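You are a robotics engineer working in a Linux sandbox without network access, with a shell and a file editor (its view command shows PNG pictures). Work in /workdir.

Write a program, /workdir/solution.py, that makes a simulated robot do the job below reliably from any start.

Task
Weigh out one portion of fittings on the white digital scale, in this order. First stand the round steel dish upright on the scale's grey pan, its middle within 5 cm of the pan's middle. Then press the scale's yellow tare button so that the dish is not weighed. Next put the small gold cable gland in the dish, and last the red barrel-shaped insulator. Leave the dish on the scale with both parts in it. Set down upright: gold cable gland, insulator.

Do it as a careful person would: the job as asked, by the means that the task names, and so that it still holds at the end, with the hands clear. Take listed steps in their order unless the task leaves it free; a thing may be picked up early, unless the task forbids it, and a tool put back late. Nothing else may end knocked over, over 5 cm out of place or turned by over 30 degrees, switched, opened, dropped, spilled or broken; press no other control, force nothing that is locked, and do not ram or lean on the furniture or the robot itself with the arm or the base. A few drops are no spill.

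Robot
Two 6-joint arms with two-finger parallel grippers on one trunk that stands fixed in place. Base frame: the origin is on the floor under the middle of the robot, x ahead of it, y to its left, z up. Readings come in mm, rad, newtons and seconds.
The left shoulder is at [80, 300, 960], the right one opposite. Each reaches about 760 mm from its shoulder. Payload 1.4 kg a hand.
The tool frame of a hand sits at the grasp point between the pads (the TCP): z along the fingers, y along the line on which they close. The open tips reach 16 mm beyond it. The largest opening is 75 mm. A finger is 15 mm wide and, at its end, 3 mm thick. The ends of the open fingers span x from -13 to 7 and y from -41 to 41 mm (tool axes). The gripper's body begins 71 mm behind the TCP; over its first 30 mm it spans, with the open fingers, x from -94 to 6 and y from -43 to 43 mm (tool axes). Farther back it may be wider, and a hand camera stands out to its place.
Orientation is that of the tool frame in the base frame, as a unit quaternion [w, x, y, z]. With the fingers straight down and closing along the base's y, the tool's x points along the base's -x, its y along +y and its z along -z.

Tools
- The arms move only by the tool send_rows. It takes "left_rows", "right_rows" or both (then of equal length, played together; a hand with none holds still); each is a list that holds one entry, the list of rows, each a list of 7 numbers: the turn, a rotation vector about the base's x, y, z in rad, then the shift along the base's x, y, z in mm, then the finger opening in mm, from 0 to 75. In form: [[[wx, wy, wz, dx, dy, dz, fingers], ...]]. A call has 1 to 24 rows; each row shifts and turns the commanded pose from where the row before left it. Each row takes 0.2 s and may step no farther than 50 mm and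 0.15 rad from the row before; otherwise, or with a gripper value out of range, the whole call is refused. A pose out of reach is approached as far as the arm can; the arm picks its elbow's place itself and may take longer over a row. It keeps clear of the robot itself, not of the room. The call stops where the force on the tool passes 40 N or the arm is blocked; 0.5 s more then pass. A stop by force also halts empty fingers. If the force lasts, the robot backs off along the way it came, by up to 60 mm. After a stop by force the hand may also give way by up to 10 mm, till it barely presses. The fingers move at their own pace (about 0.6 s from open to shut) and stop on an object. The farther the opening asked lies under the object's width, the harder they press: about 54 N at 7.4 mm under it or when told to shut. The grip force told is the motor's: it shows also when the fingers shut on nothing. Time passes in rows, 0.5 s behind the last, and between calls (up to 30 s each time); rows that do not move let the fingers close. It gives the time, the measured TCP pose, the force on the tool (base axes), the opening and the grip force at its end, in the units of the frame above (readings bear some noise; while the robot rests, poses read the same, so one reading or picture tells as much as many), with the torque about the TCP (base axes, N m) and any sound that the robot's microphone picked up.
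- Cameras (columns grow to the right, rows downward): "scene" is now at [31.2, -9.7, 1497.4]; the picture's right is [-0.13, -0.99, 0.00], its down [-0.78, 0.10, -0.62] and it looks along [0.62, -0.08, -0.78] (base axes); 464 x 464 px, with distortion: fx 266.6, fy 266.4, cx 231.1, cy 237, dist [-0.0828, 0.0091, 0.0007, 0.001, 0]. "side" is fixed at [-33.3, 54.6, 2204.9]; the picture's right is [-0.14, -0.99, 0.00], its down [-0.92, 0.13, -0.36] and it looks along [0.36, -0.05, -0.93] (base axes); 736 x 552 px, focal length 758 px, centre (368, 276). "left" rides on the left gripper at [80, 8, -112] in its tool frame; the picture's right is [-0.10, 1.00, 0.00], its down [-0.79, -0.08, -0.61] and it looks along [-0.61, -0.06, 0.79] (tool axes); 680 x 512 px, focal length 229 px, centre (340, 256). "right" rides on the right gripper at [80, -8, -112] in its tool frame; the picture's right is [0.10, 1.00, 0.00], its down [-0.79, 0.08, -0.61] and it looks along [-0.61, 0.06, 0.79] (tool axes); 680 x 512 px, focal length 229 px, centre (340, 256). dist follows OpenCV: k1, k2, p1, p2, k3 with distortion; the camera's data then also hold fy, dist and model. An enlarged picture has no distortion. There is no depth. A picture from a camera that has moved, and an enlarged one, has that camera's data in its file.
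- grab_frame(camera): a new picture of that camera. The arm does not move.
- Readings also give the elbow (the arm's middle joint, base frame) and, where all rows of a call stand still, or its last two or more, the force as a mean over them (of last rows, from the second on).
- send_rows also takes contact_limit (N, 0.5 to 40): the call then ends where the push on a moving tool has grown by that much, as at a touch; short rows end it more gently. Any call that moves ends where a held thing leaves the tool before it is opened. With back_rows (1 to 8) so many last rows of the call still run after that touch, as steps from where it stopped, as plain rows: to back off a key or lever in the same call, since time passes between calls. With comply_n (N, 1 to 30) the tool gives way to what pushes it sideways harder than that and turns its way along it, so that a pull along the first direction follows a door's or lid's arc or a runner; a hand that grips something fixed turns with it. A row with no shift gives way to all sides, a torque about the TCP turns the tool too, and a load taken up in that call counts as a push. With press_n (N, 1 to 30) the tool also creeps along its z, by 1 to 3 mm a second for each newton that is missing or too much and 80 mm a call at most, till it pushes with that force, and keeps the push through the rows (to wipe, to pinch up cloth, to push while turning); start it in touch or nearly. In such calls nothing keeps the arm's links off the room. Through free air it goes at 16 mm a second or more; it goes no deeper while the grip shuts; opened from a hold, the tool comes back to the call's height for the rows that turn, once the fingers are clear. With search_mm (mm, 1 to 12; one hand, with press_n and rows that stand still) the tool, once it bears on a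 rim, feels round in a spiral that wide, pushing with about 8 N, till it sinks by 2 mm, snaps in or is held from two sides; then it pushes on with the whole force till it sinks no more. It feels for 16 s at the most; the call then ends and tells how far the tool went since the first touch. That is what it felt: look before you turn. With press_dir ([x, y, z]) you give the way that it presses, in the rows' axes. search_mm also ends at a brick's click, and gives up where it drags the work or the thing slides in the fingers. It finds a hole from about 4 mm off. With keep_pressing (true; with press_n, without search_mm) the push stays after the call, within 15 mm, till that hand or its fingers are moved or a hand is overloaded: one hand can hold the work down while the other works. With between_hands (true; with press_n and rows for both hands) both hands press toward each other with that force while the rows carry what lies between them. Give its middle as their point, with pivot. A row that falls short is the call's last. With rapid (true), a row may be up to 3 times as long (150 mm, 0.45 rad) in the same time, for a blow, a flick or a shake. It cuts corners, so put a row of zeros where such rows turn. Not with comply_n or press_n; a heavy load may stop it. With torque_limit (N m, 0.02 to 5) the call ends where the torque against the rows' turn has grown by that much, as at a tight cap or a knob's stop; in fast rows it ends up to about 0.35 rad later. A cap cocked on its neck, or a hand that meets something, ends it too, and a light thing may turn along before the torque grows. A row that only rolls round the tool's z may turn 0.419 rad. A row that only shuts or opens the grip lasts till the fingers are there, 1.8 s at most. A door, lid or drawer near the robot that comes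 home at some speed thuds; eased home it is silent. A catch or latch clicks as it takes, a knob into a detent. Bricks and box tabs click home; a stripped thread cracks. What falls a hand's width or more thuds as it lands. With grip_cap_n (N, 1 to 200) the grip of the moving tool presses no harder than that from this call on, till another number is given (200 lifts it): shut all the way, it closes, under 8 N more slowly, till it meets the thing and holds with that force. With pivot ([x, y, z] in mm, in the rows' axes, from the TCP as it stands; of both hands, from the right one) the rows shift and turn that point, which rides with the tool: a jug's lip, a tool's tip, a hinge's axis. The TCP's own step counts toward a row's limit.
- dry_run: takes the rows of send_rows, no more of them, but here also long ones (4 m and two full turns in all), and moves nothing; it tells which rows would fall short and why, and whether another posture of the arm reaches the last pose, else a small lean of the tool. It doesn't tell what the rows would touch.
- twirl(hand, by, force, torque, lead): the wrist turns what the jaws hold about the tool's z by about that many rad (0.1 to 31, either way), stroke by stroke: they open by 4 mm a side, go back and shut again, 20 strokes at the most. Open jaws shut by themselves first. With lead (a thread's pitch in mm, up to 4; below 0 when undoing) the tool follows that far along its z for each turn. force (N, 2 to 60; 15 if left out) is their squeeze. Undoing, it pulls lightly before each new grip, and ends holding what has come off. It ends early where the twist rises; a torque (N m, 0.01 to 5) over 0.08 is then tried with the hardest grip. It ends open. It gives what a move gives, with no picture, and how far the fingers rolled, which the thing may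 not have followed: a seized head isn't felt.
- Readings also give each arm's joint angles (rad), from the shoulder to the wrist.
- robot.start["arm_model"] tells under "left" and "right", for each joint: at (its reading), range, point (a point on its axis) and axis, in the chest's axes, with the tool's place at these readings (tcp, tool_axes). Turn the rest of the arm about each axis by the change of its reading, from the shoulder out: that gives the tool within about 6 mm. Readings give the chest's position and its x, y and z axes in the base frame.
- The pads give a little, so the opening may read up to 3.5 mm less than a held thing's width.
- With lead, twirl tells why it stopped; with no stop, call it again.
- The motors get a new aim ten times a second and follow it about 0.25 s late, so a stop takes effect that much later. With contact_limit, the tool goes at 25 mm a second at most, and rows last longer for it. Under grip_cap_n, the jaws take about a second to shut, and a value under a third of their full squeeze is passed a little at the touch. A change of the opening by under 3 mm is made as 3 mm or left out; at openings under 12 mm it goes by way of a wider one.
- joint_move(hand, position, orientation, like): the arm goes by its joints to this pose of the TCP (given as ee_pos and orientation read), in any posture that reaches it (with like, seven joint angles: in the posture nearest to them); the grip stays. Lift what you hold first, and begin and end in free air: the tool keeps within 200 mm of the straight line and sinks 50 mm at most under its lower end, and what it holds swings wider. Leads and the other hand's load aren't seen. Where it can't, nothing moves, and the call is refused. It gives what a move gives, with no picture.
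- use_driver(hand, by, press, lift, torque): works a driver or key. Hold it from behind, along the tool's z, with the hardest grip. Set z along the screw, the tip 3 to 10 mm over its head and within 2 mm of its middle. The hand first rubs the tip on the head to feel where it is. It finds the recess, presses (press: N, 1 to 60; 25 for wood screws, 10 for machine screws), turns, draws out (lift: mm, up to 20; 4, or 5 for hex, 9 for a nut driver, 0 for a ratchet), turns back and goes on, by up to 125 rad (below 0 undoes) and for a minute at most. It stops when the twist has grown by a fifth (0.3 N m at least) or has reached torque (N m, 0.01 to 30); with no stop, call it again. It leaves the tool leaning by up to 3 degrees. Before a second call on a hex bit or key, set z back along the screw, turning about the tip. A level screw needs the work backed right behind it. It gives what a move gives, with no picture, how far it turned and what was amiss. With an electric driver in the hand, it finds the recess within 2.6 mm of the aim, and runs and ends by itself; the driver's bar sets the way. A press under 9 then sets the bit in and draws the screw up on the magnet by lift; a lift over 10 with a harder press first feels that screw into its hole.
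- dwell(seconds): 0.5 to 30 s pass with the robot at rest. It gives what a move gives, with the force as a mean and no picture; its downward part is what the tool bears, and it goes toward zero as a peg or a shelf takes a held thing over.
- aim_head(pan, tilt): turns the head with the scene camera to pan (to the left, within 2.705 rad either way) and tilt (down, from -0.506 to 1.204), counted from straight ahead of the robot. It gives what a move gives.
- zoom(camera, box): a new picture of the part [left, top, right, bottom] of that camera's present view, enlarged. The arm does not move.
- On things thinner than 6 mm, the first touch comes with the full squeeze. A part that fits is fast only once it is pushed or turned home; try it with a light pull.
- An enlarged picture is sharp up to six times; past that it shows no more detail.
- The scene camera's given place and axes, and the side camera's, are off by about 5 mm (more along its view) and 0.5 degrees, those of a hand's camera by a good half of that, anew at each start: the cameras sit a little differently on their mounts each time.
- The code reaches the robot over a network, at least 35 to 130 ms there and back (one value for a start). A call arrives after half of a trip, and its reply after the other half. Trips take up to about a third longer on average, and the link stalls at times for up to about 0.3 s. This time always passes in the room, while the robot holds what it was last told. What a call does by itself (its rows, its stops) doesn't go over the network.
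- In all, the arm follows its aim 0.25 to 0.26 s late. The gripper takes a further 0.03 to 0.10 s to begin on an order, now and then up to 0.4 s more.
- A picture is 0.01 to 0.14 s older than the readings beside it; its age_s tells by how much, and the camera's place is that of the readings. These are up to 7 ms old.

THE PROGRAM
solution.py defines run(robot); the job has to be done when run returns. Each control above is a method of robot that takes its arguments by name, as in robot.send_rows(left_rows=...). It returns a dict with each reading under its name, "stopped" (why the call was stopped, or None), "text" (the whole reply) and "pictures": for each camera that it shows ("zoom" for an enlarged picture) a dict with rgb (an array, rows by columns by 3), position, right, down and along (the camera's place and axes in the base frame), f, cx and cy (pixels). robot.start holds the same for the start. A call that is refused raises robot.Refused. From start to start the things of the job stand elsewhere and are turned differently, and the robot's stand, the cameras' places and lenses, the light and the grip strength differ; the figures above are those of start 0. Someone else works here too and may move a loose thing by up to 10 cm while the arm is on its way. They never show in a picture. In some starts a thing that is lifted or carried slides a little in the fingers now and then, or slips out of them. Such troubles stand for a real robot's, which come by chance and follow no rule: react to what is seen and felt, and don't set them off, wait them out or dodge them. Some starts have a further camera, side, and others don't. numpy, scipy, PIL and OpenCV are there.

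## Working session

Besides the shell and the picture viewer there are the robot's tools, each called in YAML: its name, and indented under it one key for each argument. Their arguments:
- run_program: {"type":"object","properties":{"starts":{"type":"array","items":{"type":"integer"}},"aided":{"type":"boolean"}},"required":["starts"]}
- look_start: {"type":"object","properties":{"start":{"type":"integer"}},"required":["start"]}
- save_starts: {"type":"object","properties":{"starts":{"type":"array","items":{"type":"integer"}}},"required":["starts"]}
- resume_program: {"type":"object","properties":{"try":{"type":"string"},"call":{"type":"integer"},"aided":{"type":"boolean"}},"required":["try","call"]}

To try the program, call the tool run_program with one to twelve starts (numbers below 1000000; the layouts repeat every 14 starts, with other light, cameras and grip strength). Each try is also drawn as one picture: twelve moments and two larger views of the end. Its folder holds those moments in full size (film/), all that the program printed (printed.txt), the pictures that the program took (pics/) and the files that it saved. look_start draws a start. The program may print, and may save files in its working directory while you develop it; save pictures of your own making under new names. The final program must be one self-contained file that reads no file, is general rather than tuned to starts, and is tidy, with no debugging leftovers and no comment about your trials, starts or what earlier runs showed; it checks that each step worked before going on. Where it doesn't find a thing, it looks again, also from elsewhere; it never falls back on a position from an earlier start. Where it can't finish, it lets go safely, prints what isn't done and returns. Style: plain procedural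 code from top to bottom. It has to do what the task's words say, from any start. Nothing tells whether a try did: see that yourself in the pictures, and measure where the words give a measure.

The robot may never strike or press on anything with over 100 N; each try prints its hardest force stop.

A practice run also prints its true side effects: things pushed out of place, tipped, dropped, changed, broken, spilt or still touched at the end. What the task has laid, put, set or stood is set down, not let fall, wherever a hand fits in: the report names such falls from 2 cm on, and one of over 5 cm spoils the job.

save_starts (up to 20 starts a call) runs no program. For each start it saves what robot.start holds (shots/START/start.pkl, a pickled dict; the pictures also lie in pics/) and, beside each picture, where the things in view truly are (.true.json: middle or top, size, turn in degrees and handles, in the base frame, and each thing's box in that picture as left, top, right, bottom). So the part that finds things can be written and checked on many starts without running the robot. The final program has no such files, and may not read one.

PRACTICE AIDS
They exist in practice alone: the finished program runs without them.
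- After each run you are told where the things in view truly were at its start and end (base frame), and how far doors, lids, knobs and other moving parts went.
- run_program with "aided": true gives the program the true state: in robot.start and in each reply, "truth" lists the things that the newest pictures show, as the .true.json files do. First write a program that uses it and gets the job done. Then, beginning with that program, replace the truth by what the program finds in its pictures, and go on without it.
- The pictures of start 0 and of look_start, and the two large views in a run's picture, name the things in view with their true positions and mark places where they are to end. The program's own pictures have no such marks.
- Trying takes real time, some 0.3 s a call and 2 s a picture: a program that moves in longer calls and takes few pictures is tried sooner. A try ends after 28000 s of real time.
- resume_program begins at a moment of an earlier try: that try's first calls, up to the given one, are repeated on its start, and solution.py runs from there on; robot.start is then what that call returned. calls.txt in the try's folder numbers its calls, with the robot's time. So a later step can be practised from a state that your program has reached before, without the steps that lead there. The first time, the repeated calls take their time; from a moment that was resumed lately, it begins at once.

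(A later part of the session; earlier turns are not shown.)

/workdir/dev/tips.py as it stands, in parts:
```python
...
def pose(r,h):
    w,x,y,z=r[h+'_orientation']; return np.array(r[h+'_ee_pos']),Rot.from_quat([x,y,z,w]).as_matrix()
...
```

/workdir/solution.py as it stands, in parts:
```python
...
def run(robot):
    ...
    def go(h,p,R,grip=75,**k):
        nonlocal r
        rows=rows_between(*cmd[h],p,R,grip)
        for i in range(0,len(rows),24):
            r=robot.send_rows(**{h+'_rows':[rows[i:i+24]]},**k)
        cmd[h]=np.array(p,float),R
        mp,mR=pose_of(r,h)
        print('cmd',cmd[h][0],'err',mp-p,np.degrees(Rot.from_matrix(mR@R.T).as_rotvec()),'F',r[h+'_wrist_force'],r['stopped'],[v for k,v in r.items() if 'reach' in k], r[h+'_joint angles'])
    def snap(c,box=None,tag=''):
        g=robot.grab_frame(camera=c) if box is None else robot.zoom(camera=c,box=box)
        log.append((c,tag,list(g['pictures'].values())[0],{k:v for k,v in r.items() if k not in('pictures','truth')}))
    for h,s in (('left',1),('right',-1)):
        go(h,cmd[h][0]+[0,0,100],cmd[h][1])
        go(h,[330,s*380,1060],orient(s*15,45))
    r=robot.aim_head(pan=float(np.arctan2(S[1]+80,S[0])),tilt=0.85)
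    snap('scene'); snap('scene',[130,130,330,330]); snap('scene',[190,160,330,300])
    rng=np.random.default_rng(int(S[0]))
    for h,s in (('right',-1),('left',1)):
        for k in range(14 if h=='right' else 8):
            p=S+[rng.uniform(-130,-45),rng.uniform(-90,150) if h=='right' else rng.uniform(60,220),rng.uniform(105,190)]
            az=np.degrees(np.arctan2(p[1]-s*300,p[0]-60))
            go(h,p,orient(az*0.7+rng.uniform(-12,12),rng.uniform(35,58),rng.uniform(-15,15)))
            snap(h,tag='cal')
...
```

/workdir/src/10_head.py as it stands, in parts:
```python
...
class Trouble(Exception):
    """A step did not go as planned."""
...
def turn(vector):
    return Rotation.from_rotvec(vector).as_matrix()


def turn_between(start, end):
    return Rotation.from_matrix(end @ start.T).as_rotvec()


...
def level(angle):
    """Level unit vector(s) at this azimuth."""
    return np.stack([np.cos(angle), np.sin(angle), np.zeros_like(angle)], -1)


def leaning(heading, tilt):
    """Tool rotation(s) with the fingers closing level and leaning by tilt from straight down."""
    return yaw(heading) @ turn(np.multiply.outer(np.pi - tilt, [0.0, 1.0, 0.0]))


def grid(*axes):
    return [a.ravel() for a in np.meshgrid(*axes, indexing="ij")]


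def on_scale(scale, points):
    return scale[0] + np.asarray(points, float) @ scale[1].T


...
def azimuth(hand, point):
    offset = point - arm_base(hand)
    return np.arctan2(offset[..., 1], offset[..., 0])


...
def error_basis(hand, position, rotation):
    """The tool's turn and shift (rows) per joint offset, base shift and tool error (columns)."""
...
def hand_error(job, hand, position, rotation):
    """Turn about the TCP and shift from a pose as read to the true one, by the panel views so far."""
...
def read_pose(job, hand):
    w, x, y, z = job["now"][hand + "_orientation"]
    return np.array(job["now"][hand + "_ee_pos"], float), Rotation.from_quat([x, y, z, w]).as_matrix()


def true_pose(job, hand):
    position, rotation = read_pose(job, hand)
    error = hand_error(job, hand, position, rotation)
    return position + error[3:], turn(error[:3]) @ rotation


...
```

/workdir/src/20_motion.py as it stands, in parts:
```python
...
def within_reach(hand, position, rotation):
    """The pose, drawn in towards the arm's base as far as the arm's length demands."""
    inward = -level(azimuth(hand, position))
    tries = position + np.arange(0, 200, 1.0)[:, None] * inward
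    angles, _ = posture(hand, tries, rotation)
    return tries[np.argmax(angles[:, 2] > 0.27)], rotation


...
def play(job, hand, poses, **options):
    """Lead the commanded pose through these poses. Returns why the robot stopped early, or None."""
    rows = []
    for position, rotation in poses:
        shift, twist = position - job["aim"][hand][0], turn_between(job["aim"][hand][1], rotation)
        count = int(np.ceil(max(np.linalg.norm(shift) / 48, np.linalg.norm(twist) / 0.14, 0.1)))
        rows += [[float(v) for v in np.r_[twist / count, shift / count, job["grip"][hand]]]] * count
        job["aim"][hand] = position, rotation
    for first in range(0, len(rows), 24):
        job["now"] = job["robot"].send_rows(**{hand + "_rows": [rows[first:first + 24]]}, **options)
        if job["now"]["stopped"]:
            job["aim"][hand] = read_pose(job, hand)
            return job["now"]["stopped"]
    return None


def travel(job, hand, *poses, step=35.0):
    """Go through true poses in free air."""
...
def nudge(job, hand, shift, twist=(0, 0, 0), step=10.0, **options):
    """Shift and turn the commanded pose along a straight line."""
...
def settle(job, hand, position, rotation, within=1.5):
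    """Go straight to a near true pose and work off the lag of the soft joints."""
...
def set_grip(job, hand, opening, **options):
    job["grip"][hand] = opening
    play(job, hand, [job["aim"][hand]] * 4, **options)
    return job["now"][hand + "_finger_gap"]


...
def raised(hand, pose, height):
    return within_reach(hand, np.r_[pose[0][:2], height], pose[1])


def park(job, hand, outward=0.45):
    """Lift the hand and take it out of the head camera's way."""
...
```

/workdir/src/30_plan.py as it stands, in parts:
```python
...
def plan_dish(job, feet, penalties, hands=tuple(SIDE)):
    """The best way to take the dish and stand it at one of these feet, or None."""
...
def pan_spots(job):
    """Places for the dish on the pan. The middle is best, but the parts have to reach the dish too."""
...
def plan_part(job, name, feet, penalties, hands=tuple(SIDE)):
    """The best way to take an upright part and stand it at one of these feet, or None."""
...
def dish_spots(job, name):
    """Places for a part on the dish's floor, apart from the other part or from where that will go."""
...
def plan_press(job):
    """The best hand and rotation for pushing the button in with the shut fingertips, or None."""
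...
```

```bash
cd /workdir; cat > src/40_camera.py <<'E'
# ---------------------------------------------------------------- cameras

def camera_of(reply):
    picture, = reply["pictures"].values()
    u, _, v = np.linalg.svd(np.array([picture["right"], picture["down"], picture["along"]], float))
    return {"rgb": np.ascontiguousarray(picture["rgb"]), "position": np.array(picture["position"], float),
            "axes": u @ v, "f": np.array([picture["f"], picture.get("fy", picture["f"])]),
            "centre": np.array([picture["cx"], picture["cy"]]), "dist": picture.get("dist", np.zeros(5))}


def displaced(camera, error, about):
    rotation = turn(error[:3])
    return dict(camera, axes=camera["axes"] @ rotation.T,
                position=about + rotation @ (camera["position"] - about) + error[3:6])


def project(camera, points):
    seen = (np.asarray(points, float) - camera["position"]) @ camera["axes"].T
    depth = np.maximum(seen[..., 2], 1.0)
    x, y = seen[..., 0] / depth, seen[..., 1] / depth
    if np.any(camera["dist"]):
        k1, k2, p1, p2, k3 = camera["dist"]
        r2 = x * x + y * y
        gain = 1 + r2 * (k1 + r2 * (k2 + r2 * k3))
        x, y = (x * gain + 2 * p1 * x * y + p2 * (r2 + 2 * x * x),
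                y * gain + 2 * p2 * x * y + p1 * (r2 + 2 * y * y))
    return np.stack([x, y], -1) * camera["f"] + camera["centre"]


def at_height(camera, pixels, z):
    """Where the rays through pixels of an undistorted picture reach this height."""
    flat = (np.asarray(pixels, float) - camera["centre"]) / camera["f"]
    rays = np.concatenate([flat, np.ones_like(flat[..., :1])], -1) @ camera["axes"]
    return camera["position"] + rays * ((z - camera["position"][2]) / rays[..., 2])[..., None]


def in_view(camera, points):
    pixels = project(camera, points)
    return np.all((pixels > 1) & (pixels < np.array(camera["rgb"].shape[1::-1]) - 1), -1)


def sample(camera, points, image=None):
    """The picture (or a map made from it) at the places where these points are seen."""
    image = camera["rgb"].astype(np.float32) if image is None else image
    pixels = project(camera, points) - 0.5
    where = [pixels[..., 1], pixels[..., 0]]
    if image.ndim == 2:
        return ndimage.map_coordinates(image, where, order=1, mode="nearest")
    return np.stack([ndimage.map_coordinates(image[..., k], where, order=1, mode="nearest")
                     for k in range(image.shape[2])], -1)


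def pixel_size(camera, point):
    return (point - camera["position"]) @ camera["axes"][2] / camera["f"][0]


def blobs(mask, least):
    """Masks of the connected patches of at least so many pixels, largest first."""
    labels, _ = ndimage.label(mask)
    sizes = np.bincount(labels.ravel())[1:]
    return [labels == k + 1 for k in np.argsort(-sizes)[:8] if sizes[k] >= least]


def middle_of(mask):
    return np.array(ndimage.center_of_mass(mask))[::-1] + 0.5


def aim_head(job, point):
    eye = job["robot"].start["pictures"]["scene"]["position"]
    pan = np.arctan2(point[1], point[0])
    tilt = np.arctan2(eye[2] - point[2], np.hypot(point[0], point[1]))
    job["now"] = job["robot"].aim_head(pan=float(pan), tilt=float(np.clip(tilt, 0.6, 1.1)))
    job["head"] = camera_of(job["robot"].grab_frame(camera="scene"))
    job["head_error"] = np.zeros(6)


def head_view(job, point, radius):
    """An enlarged picture from the head of what lies within radius of the point."""
    head = job["head"]
    size = np.array(head["rgb"].shape[1::-1])
    half = np.clip(radius / pixel_size(head, point), size.min() / 12, size.min() / 2)
    middle = np.clip(project(head, point), half, size - half)
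    box = [int(round(v)) for v in np.r_[middle - half, middle + half]]
    camera = camera_of(job["robot"].zoom(camera="scene", box=box))
    return displaced(camera, job["head_error"], camera["position"])


# ---------------------------------------------------------------- the scale's panel

def yellowness(rgb):
    red, green, blue = np.moveaxis(rgb.astype(np.float32), -1, 0)
    return np.clip(((green - blue) / (red + 10) - 0.42) / 0.15, 0, 1) * (green > 0.62 * red)


def frame_points(across, upright):
    """Points on the display's black frame, each with the direction along it and across it."""
    marks = [((FRAME_X, y, z), (0, 1, 0), (0, 0, 1)) for z in FRAME_Z for y in np.linspace(10, 131, across)]
    marks += [((FRAME_X, y, z), (0, 0, 1), (0, 1, 0)) for y in FRAME_Y for z in np.linspace(36, 55, upright)]
    return np.array(marks, float)


def match_panel(camera, button, rotations, distances):
    """Try scales turned thus, with the button at these shares of its distance. Returns the best score and scale."""
    size = pixel_size(camera, button)
    grey = camera["rgb"].astype(np.float32).mean(2)
    closed = cv2.morphologyEx(grey, cv2.MORPH_CLOSE, np.ones((int(5 / size) * 2 + 3,) * 2, np.uint8))
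    lines = cv2.GaussianBlur(np.clip((closed - grey) / (closed + 20) / 0.35, 0, 1), (0, 0), 1.0 / size)
    marks = frame_points(16, 6)[:, 0] - BUTTON_BLOB
    buttons = camera["position"] + distances[:, None] * (button - camera["position"])
    scores = sample(camera, buttons[:, None, None] + np.einsum("nij,kj->nki", rotations, marks), lines).mean(-1)
    i, k = np.unravel_index(scores.argmax(), scores.shape)
    return scores[i, k], (buttons[i] - rotations[k] @ BUTTON_BLOB, rotations[k])


def measure_panel(camera, scale, reach):
    """Find the frame, the screws and the button near where they should be.

    Returns rows of (point on the scale, pixel, weighted direction in which the pixel counts)."""
    rows = []
    steps = np.arange(-reach - 4, reach + 4.01, 0.25)
    for point, along, across in frame_points(9, 3):
        strip = point + np.arange(-4, 5)[:, None, None] * along + steps[:, None] * across
        shade = ndimage.gaussian_filter1d(sample(camera, on_scale(scale, strip)).mean((0, 2)), 3)
        beside = np.minimum(shade[:-32], shade[32:])
        depth = (beside - shade[16:-16]) / (beside + 20)
        k = depth.argmax()
        if depth[k] > 0.15 and 0 < k < len(depth) - 1:
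            weights = np.maximum(0.6 * beside[k] + 0.4 * shade[k + 16] - shade[k:k + 33], 0)
            found = point + np.average(steps[k:k + 33], weights=weights) * across
            pixel, further = project(camera, on_scale(scale, [found, found + along]))
            line = (further - pixel) / np.linalg.norm(further - pixel)
            rows.append(np.r_[point, pixel, -line[1], line[0]])
    y, z = np.meshgrid(*[np.arange(-2 * reach - 8, 2 * reach + 8.01, 0.5)] * 2)
    patch = np.stack([0 * y, y, z], -1)
    spots = []
    for screw in SCREWS:
        shade = sample(camera, on_scale(scale, screw + patch))[..., 2]
        inner = cv2.GaussianBlur(shade, (0, 0), 2.5)
        ring = np.sort([np.roll(inner, (round(11 * np.sin(a)), round(11 * np.cos(a))), (0, 1))
                        for a in np.arange(12) * np.pi / 6], 0)[1]
        depth = np.pad(((ring - inner) / (ring + 20))[16:-16, 16:-16], 16)
        k = np.unravel_index(depth.argmax(), depth.shape)
        if depth[k] > 0.12:
            weights = np.clip((ring[k] - shade) / (ring[k] - inner[k]) - 0.35, 0, 0.35)
            spots.append((screw, weights * (np.hypot(y - y[k], z - z[k]) < 4.6), 1.0, 1.5))
    weights = yellowness(sample(camera, on_scale(scale, BUTTON_BLOB + 1.6 * patch)))
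    if 200 < weights.sum() * 0.64 < 650:
        spots.append((BUTTON_BLOB, weights, 1.6, 0.5))
    for point, weights, stretch, trust in spots:
        found = point + stretch * np.tensordot(weights, patch, 2) / weights.sum()
        pixel = project(camera, on_scale(scale, found))
        rows += [np.r_[point, pixel, trust, 0], np.r_[point, pixel, 0, trust]]
    return np.array(rows).reshape(-1, 7)


def fit_panel(view, start, spread, matched=None):
    """Adjust the numbers from which view makes (camera, scale) until the panel fits the picture.

    Returns the numbers and their information matrix, or None if the panel is not clearly seen."""
    camera, scale = view(start)
    size = pixel_size(camera, on_scale(scale, BUTTON))
    numbers = start
    if matched is not None:
        marks = np.r_[frame_points(2, 2)[:, 0], [BUTTON_BLOB]]
        pixels = project(camera, on_scale(matched, marks))

        def rough(x):
            camera, scale = view(x)
            return np.r_[(project(camera, on_scale(scale, marks)) - pixels).ravel() * size, (x - start) / spread]
        numbers = least_squares(rough, start, x_scale=spread).x
    for reach, loss in ((4, "soft_l1"), (3, "cauchy"), (2, "cauchy")):
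        rows = measure_panel(*view(numbers), reach)
        if len(rows) < 20:
            return None

        def fine(x):
            camera, scale = view(x)
            off = ((project(camera, on_scale(scale, rows[:, :3])) - rows[:, 3:5]) * rows[:, 5:]).sum(1)
            return np.r_[off * size / 0.3, (x - start) / spread]
        fit = least_squares(fine, numbers, x_scale=spread, loss=loss, f_scale=2.0)
        numbers = fit.x
    agree = abs(fit.fun[:len(rows)]) < 2.5
    if agree.sum() < max(20, 0.75 * len(rows)):
        return None
    slopes = fit.jac[:len(rows)][agree]
    return numbers, slopes.T @ slopes


def counter_tiles():
    return [np.array([540.0, y, COUNTER_Z]) for y in (0.0, -420.0, 420.0)]


def find_scale(job):
    """Find the scale from the head, and with it the error of the head camera's place."""
    rotations = yaw(np.radians(np.arange(-50, 51, 1.0)))
    for tile in counter_tiles():
        camera = head_view(job, tile, 260)
        for patch in blobs(yellowness(camera["rgb"]) > 0.5, 25):
            button = at_height(camera, middle_of(patch), COUNTER_Z + BUTTON[2])
            score, scale = match_panel(camera, button, rotations, np.array([0.98, 1.0, 1.02]))
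            if score < 0.4:
                continue
            close = head_view(job, on_scale(scale, [0, 0, 45]), 175)
            heading = np.arctan2(scale[1][1, 0], scale[1][0, 0])
            foot = button - scale[1] @ BUTTON_BLOB

            def view(x):
                return displaced(close, x[:6], close["position"]), (foot + [x[6], x[7], 0], yaw(heading + x[8]))
            fit = fit_panel(view, np.zeros(9), np.array([0.006] * 3 + [5.0] * 3 + [50.0, 50.0, 0.2]), scale)
            if fit is not None:
                job["head_error"] = fit[0][:6]
                camera, job["scale"] = view(fit[0])
                return camera
    return None


def display_ink(camera, scale):
    """The lettering on the display, as a picture of ink."""
    y, z = np.meshgrid(np.arange(133, 7, -1.0), np.arange(57, 33, -1.0))
    shade = sample(camera, on_scale(scale, np.stack([0 * y + FRAME_X, y, z], -1))).mean(-1)
    paper = cv2.morphologyEx(shade, cv2.MORPH_CLOSE, np.ones((9, 9), np.uint8))
    return cv2.GaussianBlur((paper - shade) / (paper + 20), (0, 0), 1.0)


def shows_zero(job):
    """Whether the display reads as it did with the pan empty."""
    ink = display_ink(head_view(job, on_scale(job["scale"], [0, 0, 45]), 175), job["scale"])
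    return cv2.matchTemplate(ink, job["zero"][1:-1, 2:-2], cv2.TM_CCOEFF_NORMED).max() > 0.85


# ---------------------------------------------------------------- where the hands truly are

def mount_error(shots):
    """How far a hand camera sits from its stated place, in tool axes, going by the open fingertips."""
    camera, (position, rotation) = shots[0]
    grey = np.max([shot["rgb"].mean(2) for shot, _ in shots], 0).astype(np.float32)
    tips = position + FINGERTIPS @ rotation.T
    pixels = []
    for u, v in project(camera, tips).round().astype(int):
        patch = cv2.resize(grey[v - 20:v + 26, u - 22:u + 22], None, fx=5, fy=5, interpolation=cv2.INTER_CUBIC)
        labels, _ = ndimage.label(patch < np.mean(np.percentile(patch, [4, 60])))
        rows, columns = np.nonzero(labels == np.bincount(labels[-1][labels[-1] > 0], minlength=1).argmax())
        pixels.append([u - 22 + (columns[rows < rows.min() + 10].mean() + 0.5) / 5, v - 20 + rows.min() / 5])

    def misfit(shift):
        moved = dict(camera, position=camera["position"] + rotation @ shift)
        return np.r_[(project(moved, tips) - pixels).ravel() / 0.5, shift / 6]
    fit = least_squares(misfit, np.zeros(3))
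    return fit.x if abs(fit.fun).max() < 3.5 else None


def learn_from_panel(job, hand, camera, pose):
    """Add what the panel in this picture tells of the hand's error. Returns the camera at its true place."""
    camera = dict(camera, position=camera["position"] + pose[1] @ job["mount"][hand])
    expected = hand_error(job, hand, *pose)
    guess = displaced(camera, expected, pose[0])
    button = on_scale(job["scale"], BUTTON_BLOB)
    known = len(job["views"][hand]) >= 2
    matched, best = None, 0.45
    if not known:
        aside, roll = grid(np.radians(np.arange(-9, 10, 3.0)), np.radians(np.arange(-10, 10.1, 0.5)))
        rotations = yaw(aside) @ turn(roll[:, None] * job["scale"][1][:, 0]) @ job["scale"][1]
        size = pixel_size(guess, button)
        for patch in blobs(yellowness(camera["rgb"]) > 0.5, 120 / size ** 2):
            off = (middle_of(patch) - project(guess, button)) * size
            if np.linalg.norm(off) < 50:
                score, scale = match_panel(guess, button + off @ guess["axes"][:2], rotations,
                                           np.arange(0.88, 1.13, 0.015))
                if score > best:
                    matched, best = scale, score
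    if matched is not None or known and in_view(guess, button):
        spread = np.array([0.02] * 3 + [4.0] * 3) if known else np.array([0.07] * 3 + [10.0] * 3)
        fit = fit_panel(lambda x: (displaced(camera, x, pose[0]), job["scale"]), expected, spread, matched)
        if fit is not None and abs((fit[0] - expected) / spread).max() < 2.5:
            doubt = np.linalg.inv(fit[1] + np.diag(1e-3 / spread ** 2)) + np.diag(PLAY ** 2)
            job["views"][hand].append((error_basis(hand, *pose), fit[0], np.linalg.inv(doubt)))
    return displaced(camera, hand_error(job, hand, *pose), pose[0])


def hand_shot(job, hand):
    job["now"] = job["robot"].dwell(seconds=0.5)
    return camera_of(job["robot"].grab_frame(camera=hand)), read_pose(job, hand)


def hand_view(job, hand):
    return learn_from_panel(job, hand, *hand_shot(job, hand))


def calibrate(job, hand):
    """Look at the panel from several poses until the hand's error and its camera's place are known."""
    if len(job["views"][hand]) >= 3:
        return
    panel = on_scale(job["scale"], [0, 0, 0])
    facing = np.arctan2(job["scale"][1][1, 0], job["scale"][1][0, 0])
    job["grip"][hand] = OPEN
    shots = []
    for back, aside, height, swing, tilt, roll in ((125, 0, 165, 0, 42, 0), (95, 45, 150, -12, 52, 22),
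                                                   (85, -45, 135, 10, 50, -18), (75, 0, 125, 0, 52, 0),
                                                   (110, 30, 145, 15, 46, 10), (110, -30, 155, -15, 46, -10)):
        heading = facing + np.clip(azimuth(hand, panel) - facing, -0.45, 0.45) + np.radians(swing)
        position = panel - back * level(heading) + aside * level(heading + np.pi / 2) + height * UP
        travel(job, hand, (position, leaning(heading, np.radians(tilt)) @ yaw(np.radians(roll))))
        shots.append(hand_shot(job, hand))
        mount = mount_error(shots) if len(shots) >= 3 else None
        if mount is not None:
            job["mount"][hand], job["views"][hand] = mount, []
            for shot in shots:
                learn_from_panel(job, hand, *shot)
            if len(job["views"][hand]) >= 3:
                return
    raise Trouble(f"the {hand} hand's camera does not make out the scale")


E
cat > src/50_stub.py <<'E'
def truth_of(job, name):
    T = {t['name']: t for t in TRUTH.values()}
    key = {'dish': 'steel parts dish', 'gland': 'gold cable gland', 'insulator': 'busbar insulator'}[name]
    S = np.array(T['counting scale pan']['top']) - PAN
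    return on_scale(job['scale'], np.r_[T[key]['centre'][:2], T[key]['foot_top_z'][0]] - S)

def survey(job, names):
    for tile in counter_tiles(): head_view(job, tile, 260)
    for name in names:
        job['things'][name] = truth_of(job, name)
        head_view(job, job['things'][name] + 20 * UP, 110 if name == 'dish' else 60)

def look_closely(job, hand, name):
    hand_view(job, hand)
    job['things'][name] = truth_of(job, name)

E
cat > src/60_steps.py <<'E'
def transit_height():
    return COUNTER_Z + 185

def touch_down(job, hand):
    for k in range(8):
        nudge(job, hand, [0, 0, -3.0], step=1.5)

def stand_dish(job):
    plan = plan_dish(job, *pan_spots(job))
    hand = plan['hand']
    calibrate(job, hand)
    rotation = plan['rotation']
    job['grip'][hand] = 30
    above = job['things']['dish'] + plan['offset'] + 60 * UP
    travel(job, hand, raised(hand, true_pose(job, hand), transit_height()), raised(hand, (above, rotation), transit_height()), within_reach(hand, above, rotation))
    look_closely(job, hand, 'dish')
    grasp = job['things']['dish'] + plan['offset']
    settle(job, hand, grasp + 32 * plan['up_wall'], rotation, 3)
    hand_view(job, hand)
    settle(job, hand, grasp, rotation)
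    hand_view(job, hand)
    set_grip(job, hand, 0)
    hand_view(job, hand)
    travel(job, hand, (grasp + 30 * UP, rotation), step=10)
    hand_view(job, hand)
    head_view(job, job['things']['dish'] + 60 * UP, 110)
    put = plan['foot'] + yaw(plan['swing']) @ plan['offset']; put_rotation = yaw(plan['swing']) @ rotation
    travel(job, hand, raised(hand, (grasp, rotation), transit_height()), raised(hand, (put, put_rotation), transit_height()), step=20)
    settle(job, hand, put + 12 * UP, put_rotation, 2.5)
    hand_view(job, hand)
    head_view(job, plan['foot'] + 50 * UP, 110)
    touch_down(job, hand)
    head_view(job, plan['foot'] + 50 * UP, 110)
    set_grip(job, hand, 20)
    settle(job, hand, *within_reach(hand, put + 35 * (yaw(plan['swing']) @ plan['up_wall']), put_rotation), 6)
    park(job, hand)
    survey(job, ['dish'])
    print('zero', shows_zero(job))

def tare(job):
    plan = plan_press(job)
    hand, rotation = plan['hand'], plan['rotation']
    calibrate(job, hand)
    inward = job['scale'][1][:, 0]
    job['grip'][hand] = 0
    near = plan['position'] - 20 * inward
    travel(job, hand, raised(hand, (near - 20 * inward, rotation), transit_height()), (near + 45 * UP, rotation))
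    hand_view(job, hand)
    settle(job, hand, near, rotation)
    hand_view(job, hand)
    settle(job, hand, plan['position'] - 5 * inward, rotation)
    hand_view(job, hand)
    for k in range(9):
        nudge(job, hand, 4 * inward, step=2)
        if k % 3 == 2: hand_view(job, hand)
        if job['now'][hand + '_wrist_force'][0] < -28: break
    nudge(job, hand, -(4 * k + 20) * inward)
    hand_view(job, hand)
    park(job, hand)
    print('zero', shows_zero(job))

def put_part(job, name):
    survey(job, [name])
    plan = plan_part(job, name, *dish_spots(job, name))
    hand, rotation = plan['hand'], plan['rotation']
    calibrate(job, hand)
    job['grip'][hand] = plan['opening']
    hold = PARTS[name]['hold'] * UP
    above = job['things'][name] + hold + 55 * UP
    travel(job, hand, raised(hand, (above, rotation), transit_height()), (above, rotation))
    look_closely(job, hand, name)
    grasp = job['things'][name] + hold
    settle(job, hand, grasp + 25 * UP, rotation, 3)
    hand_view(job, hand)
    settle(job, hand, grasp, rotation)
    hand_view(job, hand)
    set_grip(job, hand, 0)
    hand_view(job, hand)
    travel(job, hand, (grasp + 50 * UP, rotation), step=12)
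    hand_view(job, hand)
    put, put_rotation = plan['foot'] + hold, plan['put_rotation']
    travel(job, hand, raised(hand, (grasp, rotation), transit_height()), raised(hand, (put, put_rotation), transit_height()), step=20)
    hand_view(job, hand)
    settle(job, hand, put + 10 * UP, put_rotation, 2.5)
    hand_view(job, hand)
    touch_down(job, hand)
    hand_view(job, hand)
    set_grip(job, hand, job['now'][hand + '_finger_gap'] + 14)
    hand_view(job, hand)
    settle(job, hand, *within_reach(hand, put + 35 * UP, put_rotation), 6)
    park(job, hand)
    survey(job, ['dish', name])
    print('zero', shows_zero(job))

def run(robot):
    job = {"robot": robot, "now": robot.start, "views": {hand: [] for hand in SIDE}, "mount": {},
           "grip": {hand: OPEN for hand in SIDE}, "things": {}, "clutter": None}
    job["aim"] = {hand: read_pose(job, hand) for hand in SIDE}
    for hand in SIDE:
        park(job, hand)
    aim_head(job, np.array([520.0, 0.0, COUNTER_Z]))
    camera = find_scale(job)
    job['zero'] = display_ink(camera, job['scale'])
    survey(job, ['dish', 'gland', 'insulator'])
    stand_dish(job)
    tare(job)
    put_part(job, 'gland')
    put_part(job, 'insulator')
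E
cat > dev/harness.py <<'E'


# ======== dev harness
import pickle as _pk, traceback as _tb, time as _time
np.set_printoptions(precision=1, suppress=True, linewidth=200)
TRUTH = {}; _LOG = []; _PICS = []; _JOB = [None]; _STACK = []; _N = [0]
def _log(*a): _LOG.append('  ' * len(_STACK) + ' '.join(str(x) for x in a))
class _Proxy:
    def __init__(s, robot): s._r = robot; s.start = robot.start; s.Refused = robot.Refused; _truth(robot.start)
    def __getattr__(s, name):
        f = getattr(s._r, name)
        def call(**k):
            r = f(**k); _N[0] += 1; _truth(r); job = _JOB[0]
            if name in ('send_rows', 'joint_move'):
                h = k.get('hand') or ('left' if 'left_rows' in k else 'right')
                j = dict(job, now=r); p, R = true_pose(j, h); rp, rR = read_pose(j, h)
                _log('#%d t%.1f' % (_N[0], r['time_s']), h[0], len(k.get(h + '_rows', [[]])[0]), 'true', p, 'lag', rp - job['aim'][h][0], np.degrees(turn_between(job['aim'][h][1], rR)), 'F', r[h + '_wrist_force'], 'gap', r[h + '_finger_gap'], r[h + '_gripper_force'], r['stopped'] or '', {a: b for a, b in k.items() if 'rows' not in a} or '',
                     [f'{a}: {b}' for a, b in r.items() if not a.startswith(('left_', 'right_', 'chest', 'head', 'text', 'time', 'truth', 'pictures', 'stopped')) and 'joints allow' not in a] or '')
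            if name in ('zoom', 'grab_frame'):
                _log('#%d pic' % _N[0], k)
                _PICS.append(dict(n=_N[0], stack=list(_STACK), args=k, reply={'pictures': {c: {a: b for a, b in p.items() if a != 'rgb'} for c, p in r['pictures'].items()}}, truth=dict(TRUTH),
                                  job=_pk.loads(_pk.dumps({a: b for a, b in job.items() if a not in ('robot', 'head', 'now')})), now={a: b for a, b in job['now'].items() if a not in ('pictures', 'truth')}))
            return r
        return call
def _truth(r):
    for t in r.get('truth') or []: TRUTH[t['name']] = t
def _short(v):
    if isinstance(v, dict): return '{' + ', '.join(f'{a}: {_short(b)}' for a, b in v.items() if a not in ('rgb', 'axes', 'dist', 'centre')) + '}'
    if isinstance(v, (tuple, list)): return '(' + ', '.join(_short(b) for b in v) + ')'
    if isinstance(v, np.ndarray):
        if v.shape == (3, 3): return 'R(hd %.0f tilt %.0f)' % (np.degrees(np.arctan2(v[1, 2], v[0, 2])), np.degrees(np.arccos(np.clip(-v[2, 2], -1, 1))))
        return str(v) if v.size < 10 else f'<{v.shape}>'
    return '%.2f' % v if isinstance(v, float) else str(v)
def _wrap(name, quiet=False):
    f = globals()[name]
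    def g(*a, **k):
        if a and isinstance(a[0], dict) and 'robot' in a[0]: _JOB[0] = a[0]
        if quiet: return f(*a, **k)
        _log('>', name, *[x for x in a if isinstance(x, str)]); _STACK.append(name + ''.join(':' + x for x in a if isinstance(x, str)))
        try: out = f(*a, **k)
        except Exception as e:
            _STACK.pop(); _log('! ', name, repr(e)); raise
        _STACK.pop()
        if name == 'learn_from_panel':
            V = a[0]['views'][a[1]]; e = hand_error(a[0], a[1], *a[3]); _log('< views', len(V), 'model', np.degrees(e[:3]), e[3:], *(('last', np.degrees(V[-1][1][:3]), V[-1][1][3:]) if V else ()))
        elif name == 'find_scale': _log('< scale', a[0].get('scale', [0])[0], np.degrees(a[0]['head_error'][:3]), a[0]['head_error'][3:])
        elif out is not None: _log('<', name, _short(out))
        return out
    globals()[name] = g
_QUIET = ['read_pose']
_SKIP = set('''turn turn_between yaw level leaning grid on_scale arm_base azimuth posture error_basis hand_error read_pose true_pose as_read within_reach route play nudge rest_pose raised
finger_balls body_balls box_distance post_distance free_space clearance pose_cost without rim_grasp pan_spots dish_spots camera_of displaced project at_height in_view sample pixel_size blobs middle_of head_view
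yellowness frame_points match_panel measure_panel fit_panel counter_tiles display_ink hand_shot hand_view run truth_of transit_height settle travel'''.split())
_SKIP |= set(open('/dev/null').read().split()) | set("""@SKIP@""".split())
for _n, _f in list(globals().items()):
    if type(_f).__name__ == 'function' and _f.__module__ == run.__module__ and not _n.startswith('_') and _n not in _SKIP: _wrap(_n)
for _n in ('park', 'aim_head'): _wrap(_n, True)
_run = run
def run(robot):
    t = _time.time()
    try: _run(_Proxy(robot))
    except Exception: _log(_tb.format_exc()); print(_tb.format_exc()[-600:])
    _log('real %.0f s' % (_time.time() - t))
    open('log.txt', 'w').write('\n'.join(_LOG) + '\n'); _pk.dump(_PICS, open('pics.pkl', 'wb'))
E
touch dev/skip.txt; cat > dev/build.sh <<'E'
cd /workdir; cat src/*.py > solution.py
[ "$1" = final ] || sed "s/@SKIP@/$(cat dev/skip.txt | tr '\n' ' ')/" dev/harness.py >> solution.py
python3 -c "import ast;ast.parse(open('solution.py').read())"
E
bash dev/build.sh
```

```text
(no output)
```

run_program:
  starts: [1]
  aided: true

```text
start 1: the program ran to its end; ended at 56 s after 45 calls; force stops 0; side effects: parts dish is still touched; picture: runs/005_start1/film.png
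truly, at the start (base frame, mm): steel parts dish middle [507.0, 110.0, 881.0], turned -62.0 degrees; counting scale pan top [685.0, -157.0, 957.0], turned -90.0 degrees; counting scale tare button middle [519.0, -182.0, 914.0], slid to -0.0 (shut 0.0, open 4.0); gold cable gland middle [474.0, -177.0, 877.0], turned -157.0 degrees; parts dish top [507.0, 110.0, 874.0], turned -62.0 degrees; busbar insulator middle [440.0, -107.0, 880.0], turned -157.0 degrees; article dial middle [515.0, -252.0, 892.0], turned to 0.0 degrees (shut 0.0, open 120.0); terminal block middle [465.0, -420.0, 885.0], turned -90.0 degrees; terminal block middle [465.0, -470.0, 885.0], turned -90.0 degrees; terminal block middle [465.0, -520.0, 885.0], turned -90.0 degrees; store counter second drawer middle [588.0, -425.0, 735.0], slid to 0.0 (shut 0.0, open 360.0); terminal block middle [465.0, -570.0, 885.0], turned -90.0 degrees; counting scale middle [675.0, -157.0, 908.0], turned -90.0 degrees; store counter first drawer middle [588.0, 525.0, 735.0], slid to 0.0 (shut 0.0, open 360.0); booking dial middle [785.0, 330.0, 898.0], turned to -0.0 degrees (shut 0.0, open 120.0); ticket printer print button middle [675.0, -600.0, 966.0], slid to -0.0 (shut 0.0, open 4.0)
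truly, at the end (base frame, mm): steel parts dish middle [641.0, -163.0, 994.0], turned -85.0 degrees; counting scale pan top [685.0, -157.0, 957.0], turned -90.0 degrees; counting scale tare button middle [519.0, -182.0, 914.0], slid to -0.0 (shut 0.0, open 4.0); gold cable gland middle [474.0, -177.0, 877.0], turned -157.0 degrees; parts dish top [641.0, -163.0, 987.0], turned -85.0 degrees; busbar insulator middle [440.0, -107.0, 880.0], turned -157.0 degrees; counting scale middle [675.0, -157.0, 908.0], turned -90.0 degrees; article dial middle [515.0, -252.0, 892.0], turned to 0.0 degrees (shut 0.0, open 120.0); terminal block middle [465.0, -420.0, 885.0], turned -90.0 degrees; terminal block middle [465.0, -470.0, 885.0], turned -90.0 degrees; store counter second drawer middle [588.0, -425.0, 735.0], slid to 0.0 (shut 0.0, open 360.0); terminal block middle [465.0, -520.0, 885.0], turned -90.0 degrees
truly, parts that move: counting scale tare button slides from 0 (shut) to 4 (open) mm: -0 at the start, -0 to -0 on the way, -0 at the end; article dial turns from 0 (shut) to 120 (open) degrees: 0 at the start, 0 to 0 on the way, 0 at the end; store counter second drawer slides from 0 (shut) to 360 (open) mm: 0 at the start, 0 to 0 on the way, 0 at the end; store counter first drawer slides from 0 (shut) to 360 (open) mm: 0 at the start, 0 to 0 on the way, 0 at the end; booking dial turns from 0 (shut) to 120 (open) degrees: -0 at the start, -0 to -0 on the way, -0 at the end; ticket printer print button slides from 0 (shut) to 4 (open) mm: -0 at the start, -0 to -0 on the way, -0 at the end
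Traceback (most recent call last):
  File "solution.py", line 939, in run
    try: _run(_Proxy(robot))
         ~~~~^^^^^^^^^^^^^^^
  File "solution.py", line 875, in run
    stand_dish(job)
    ~~~~~~~~~~^^^^^
  File "solution.py", line 918, in g
    try: out = f(*a, **k)
               ~^^^^^^^^^
  File "solution.py", line 799, in stand_dish
    settle(job, hand, put + 12 * UP, put_rotation, 2.5)
    ~~~~~~^^^^^^^^^^^^^^^^^^^^^^^^^^^^^^^^^^^^^^^^^^^^^
  File "solution.py", line 234, in settle
    raise Trouble(f"the {hand} hand is held up")
<run_path>.Trouble: the right hand is held up
```

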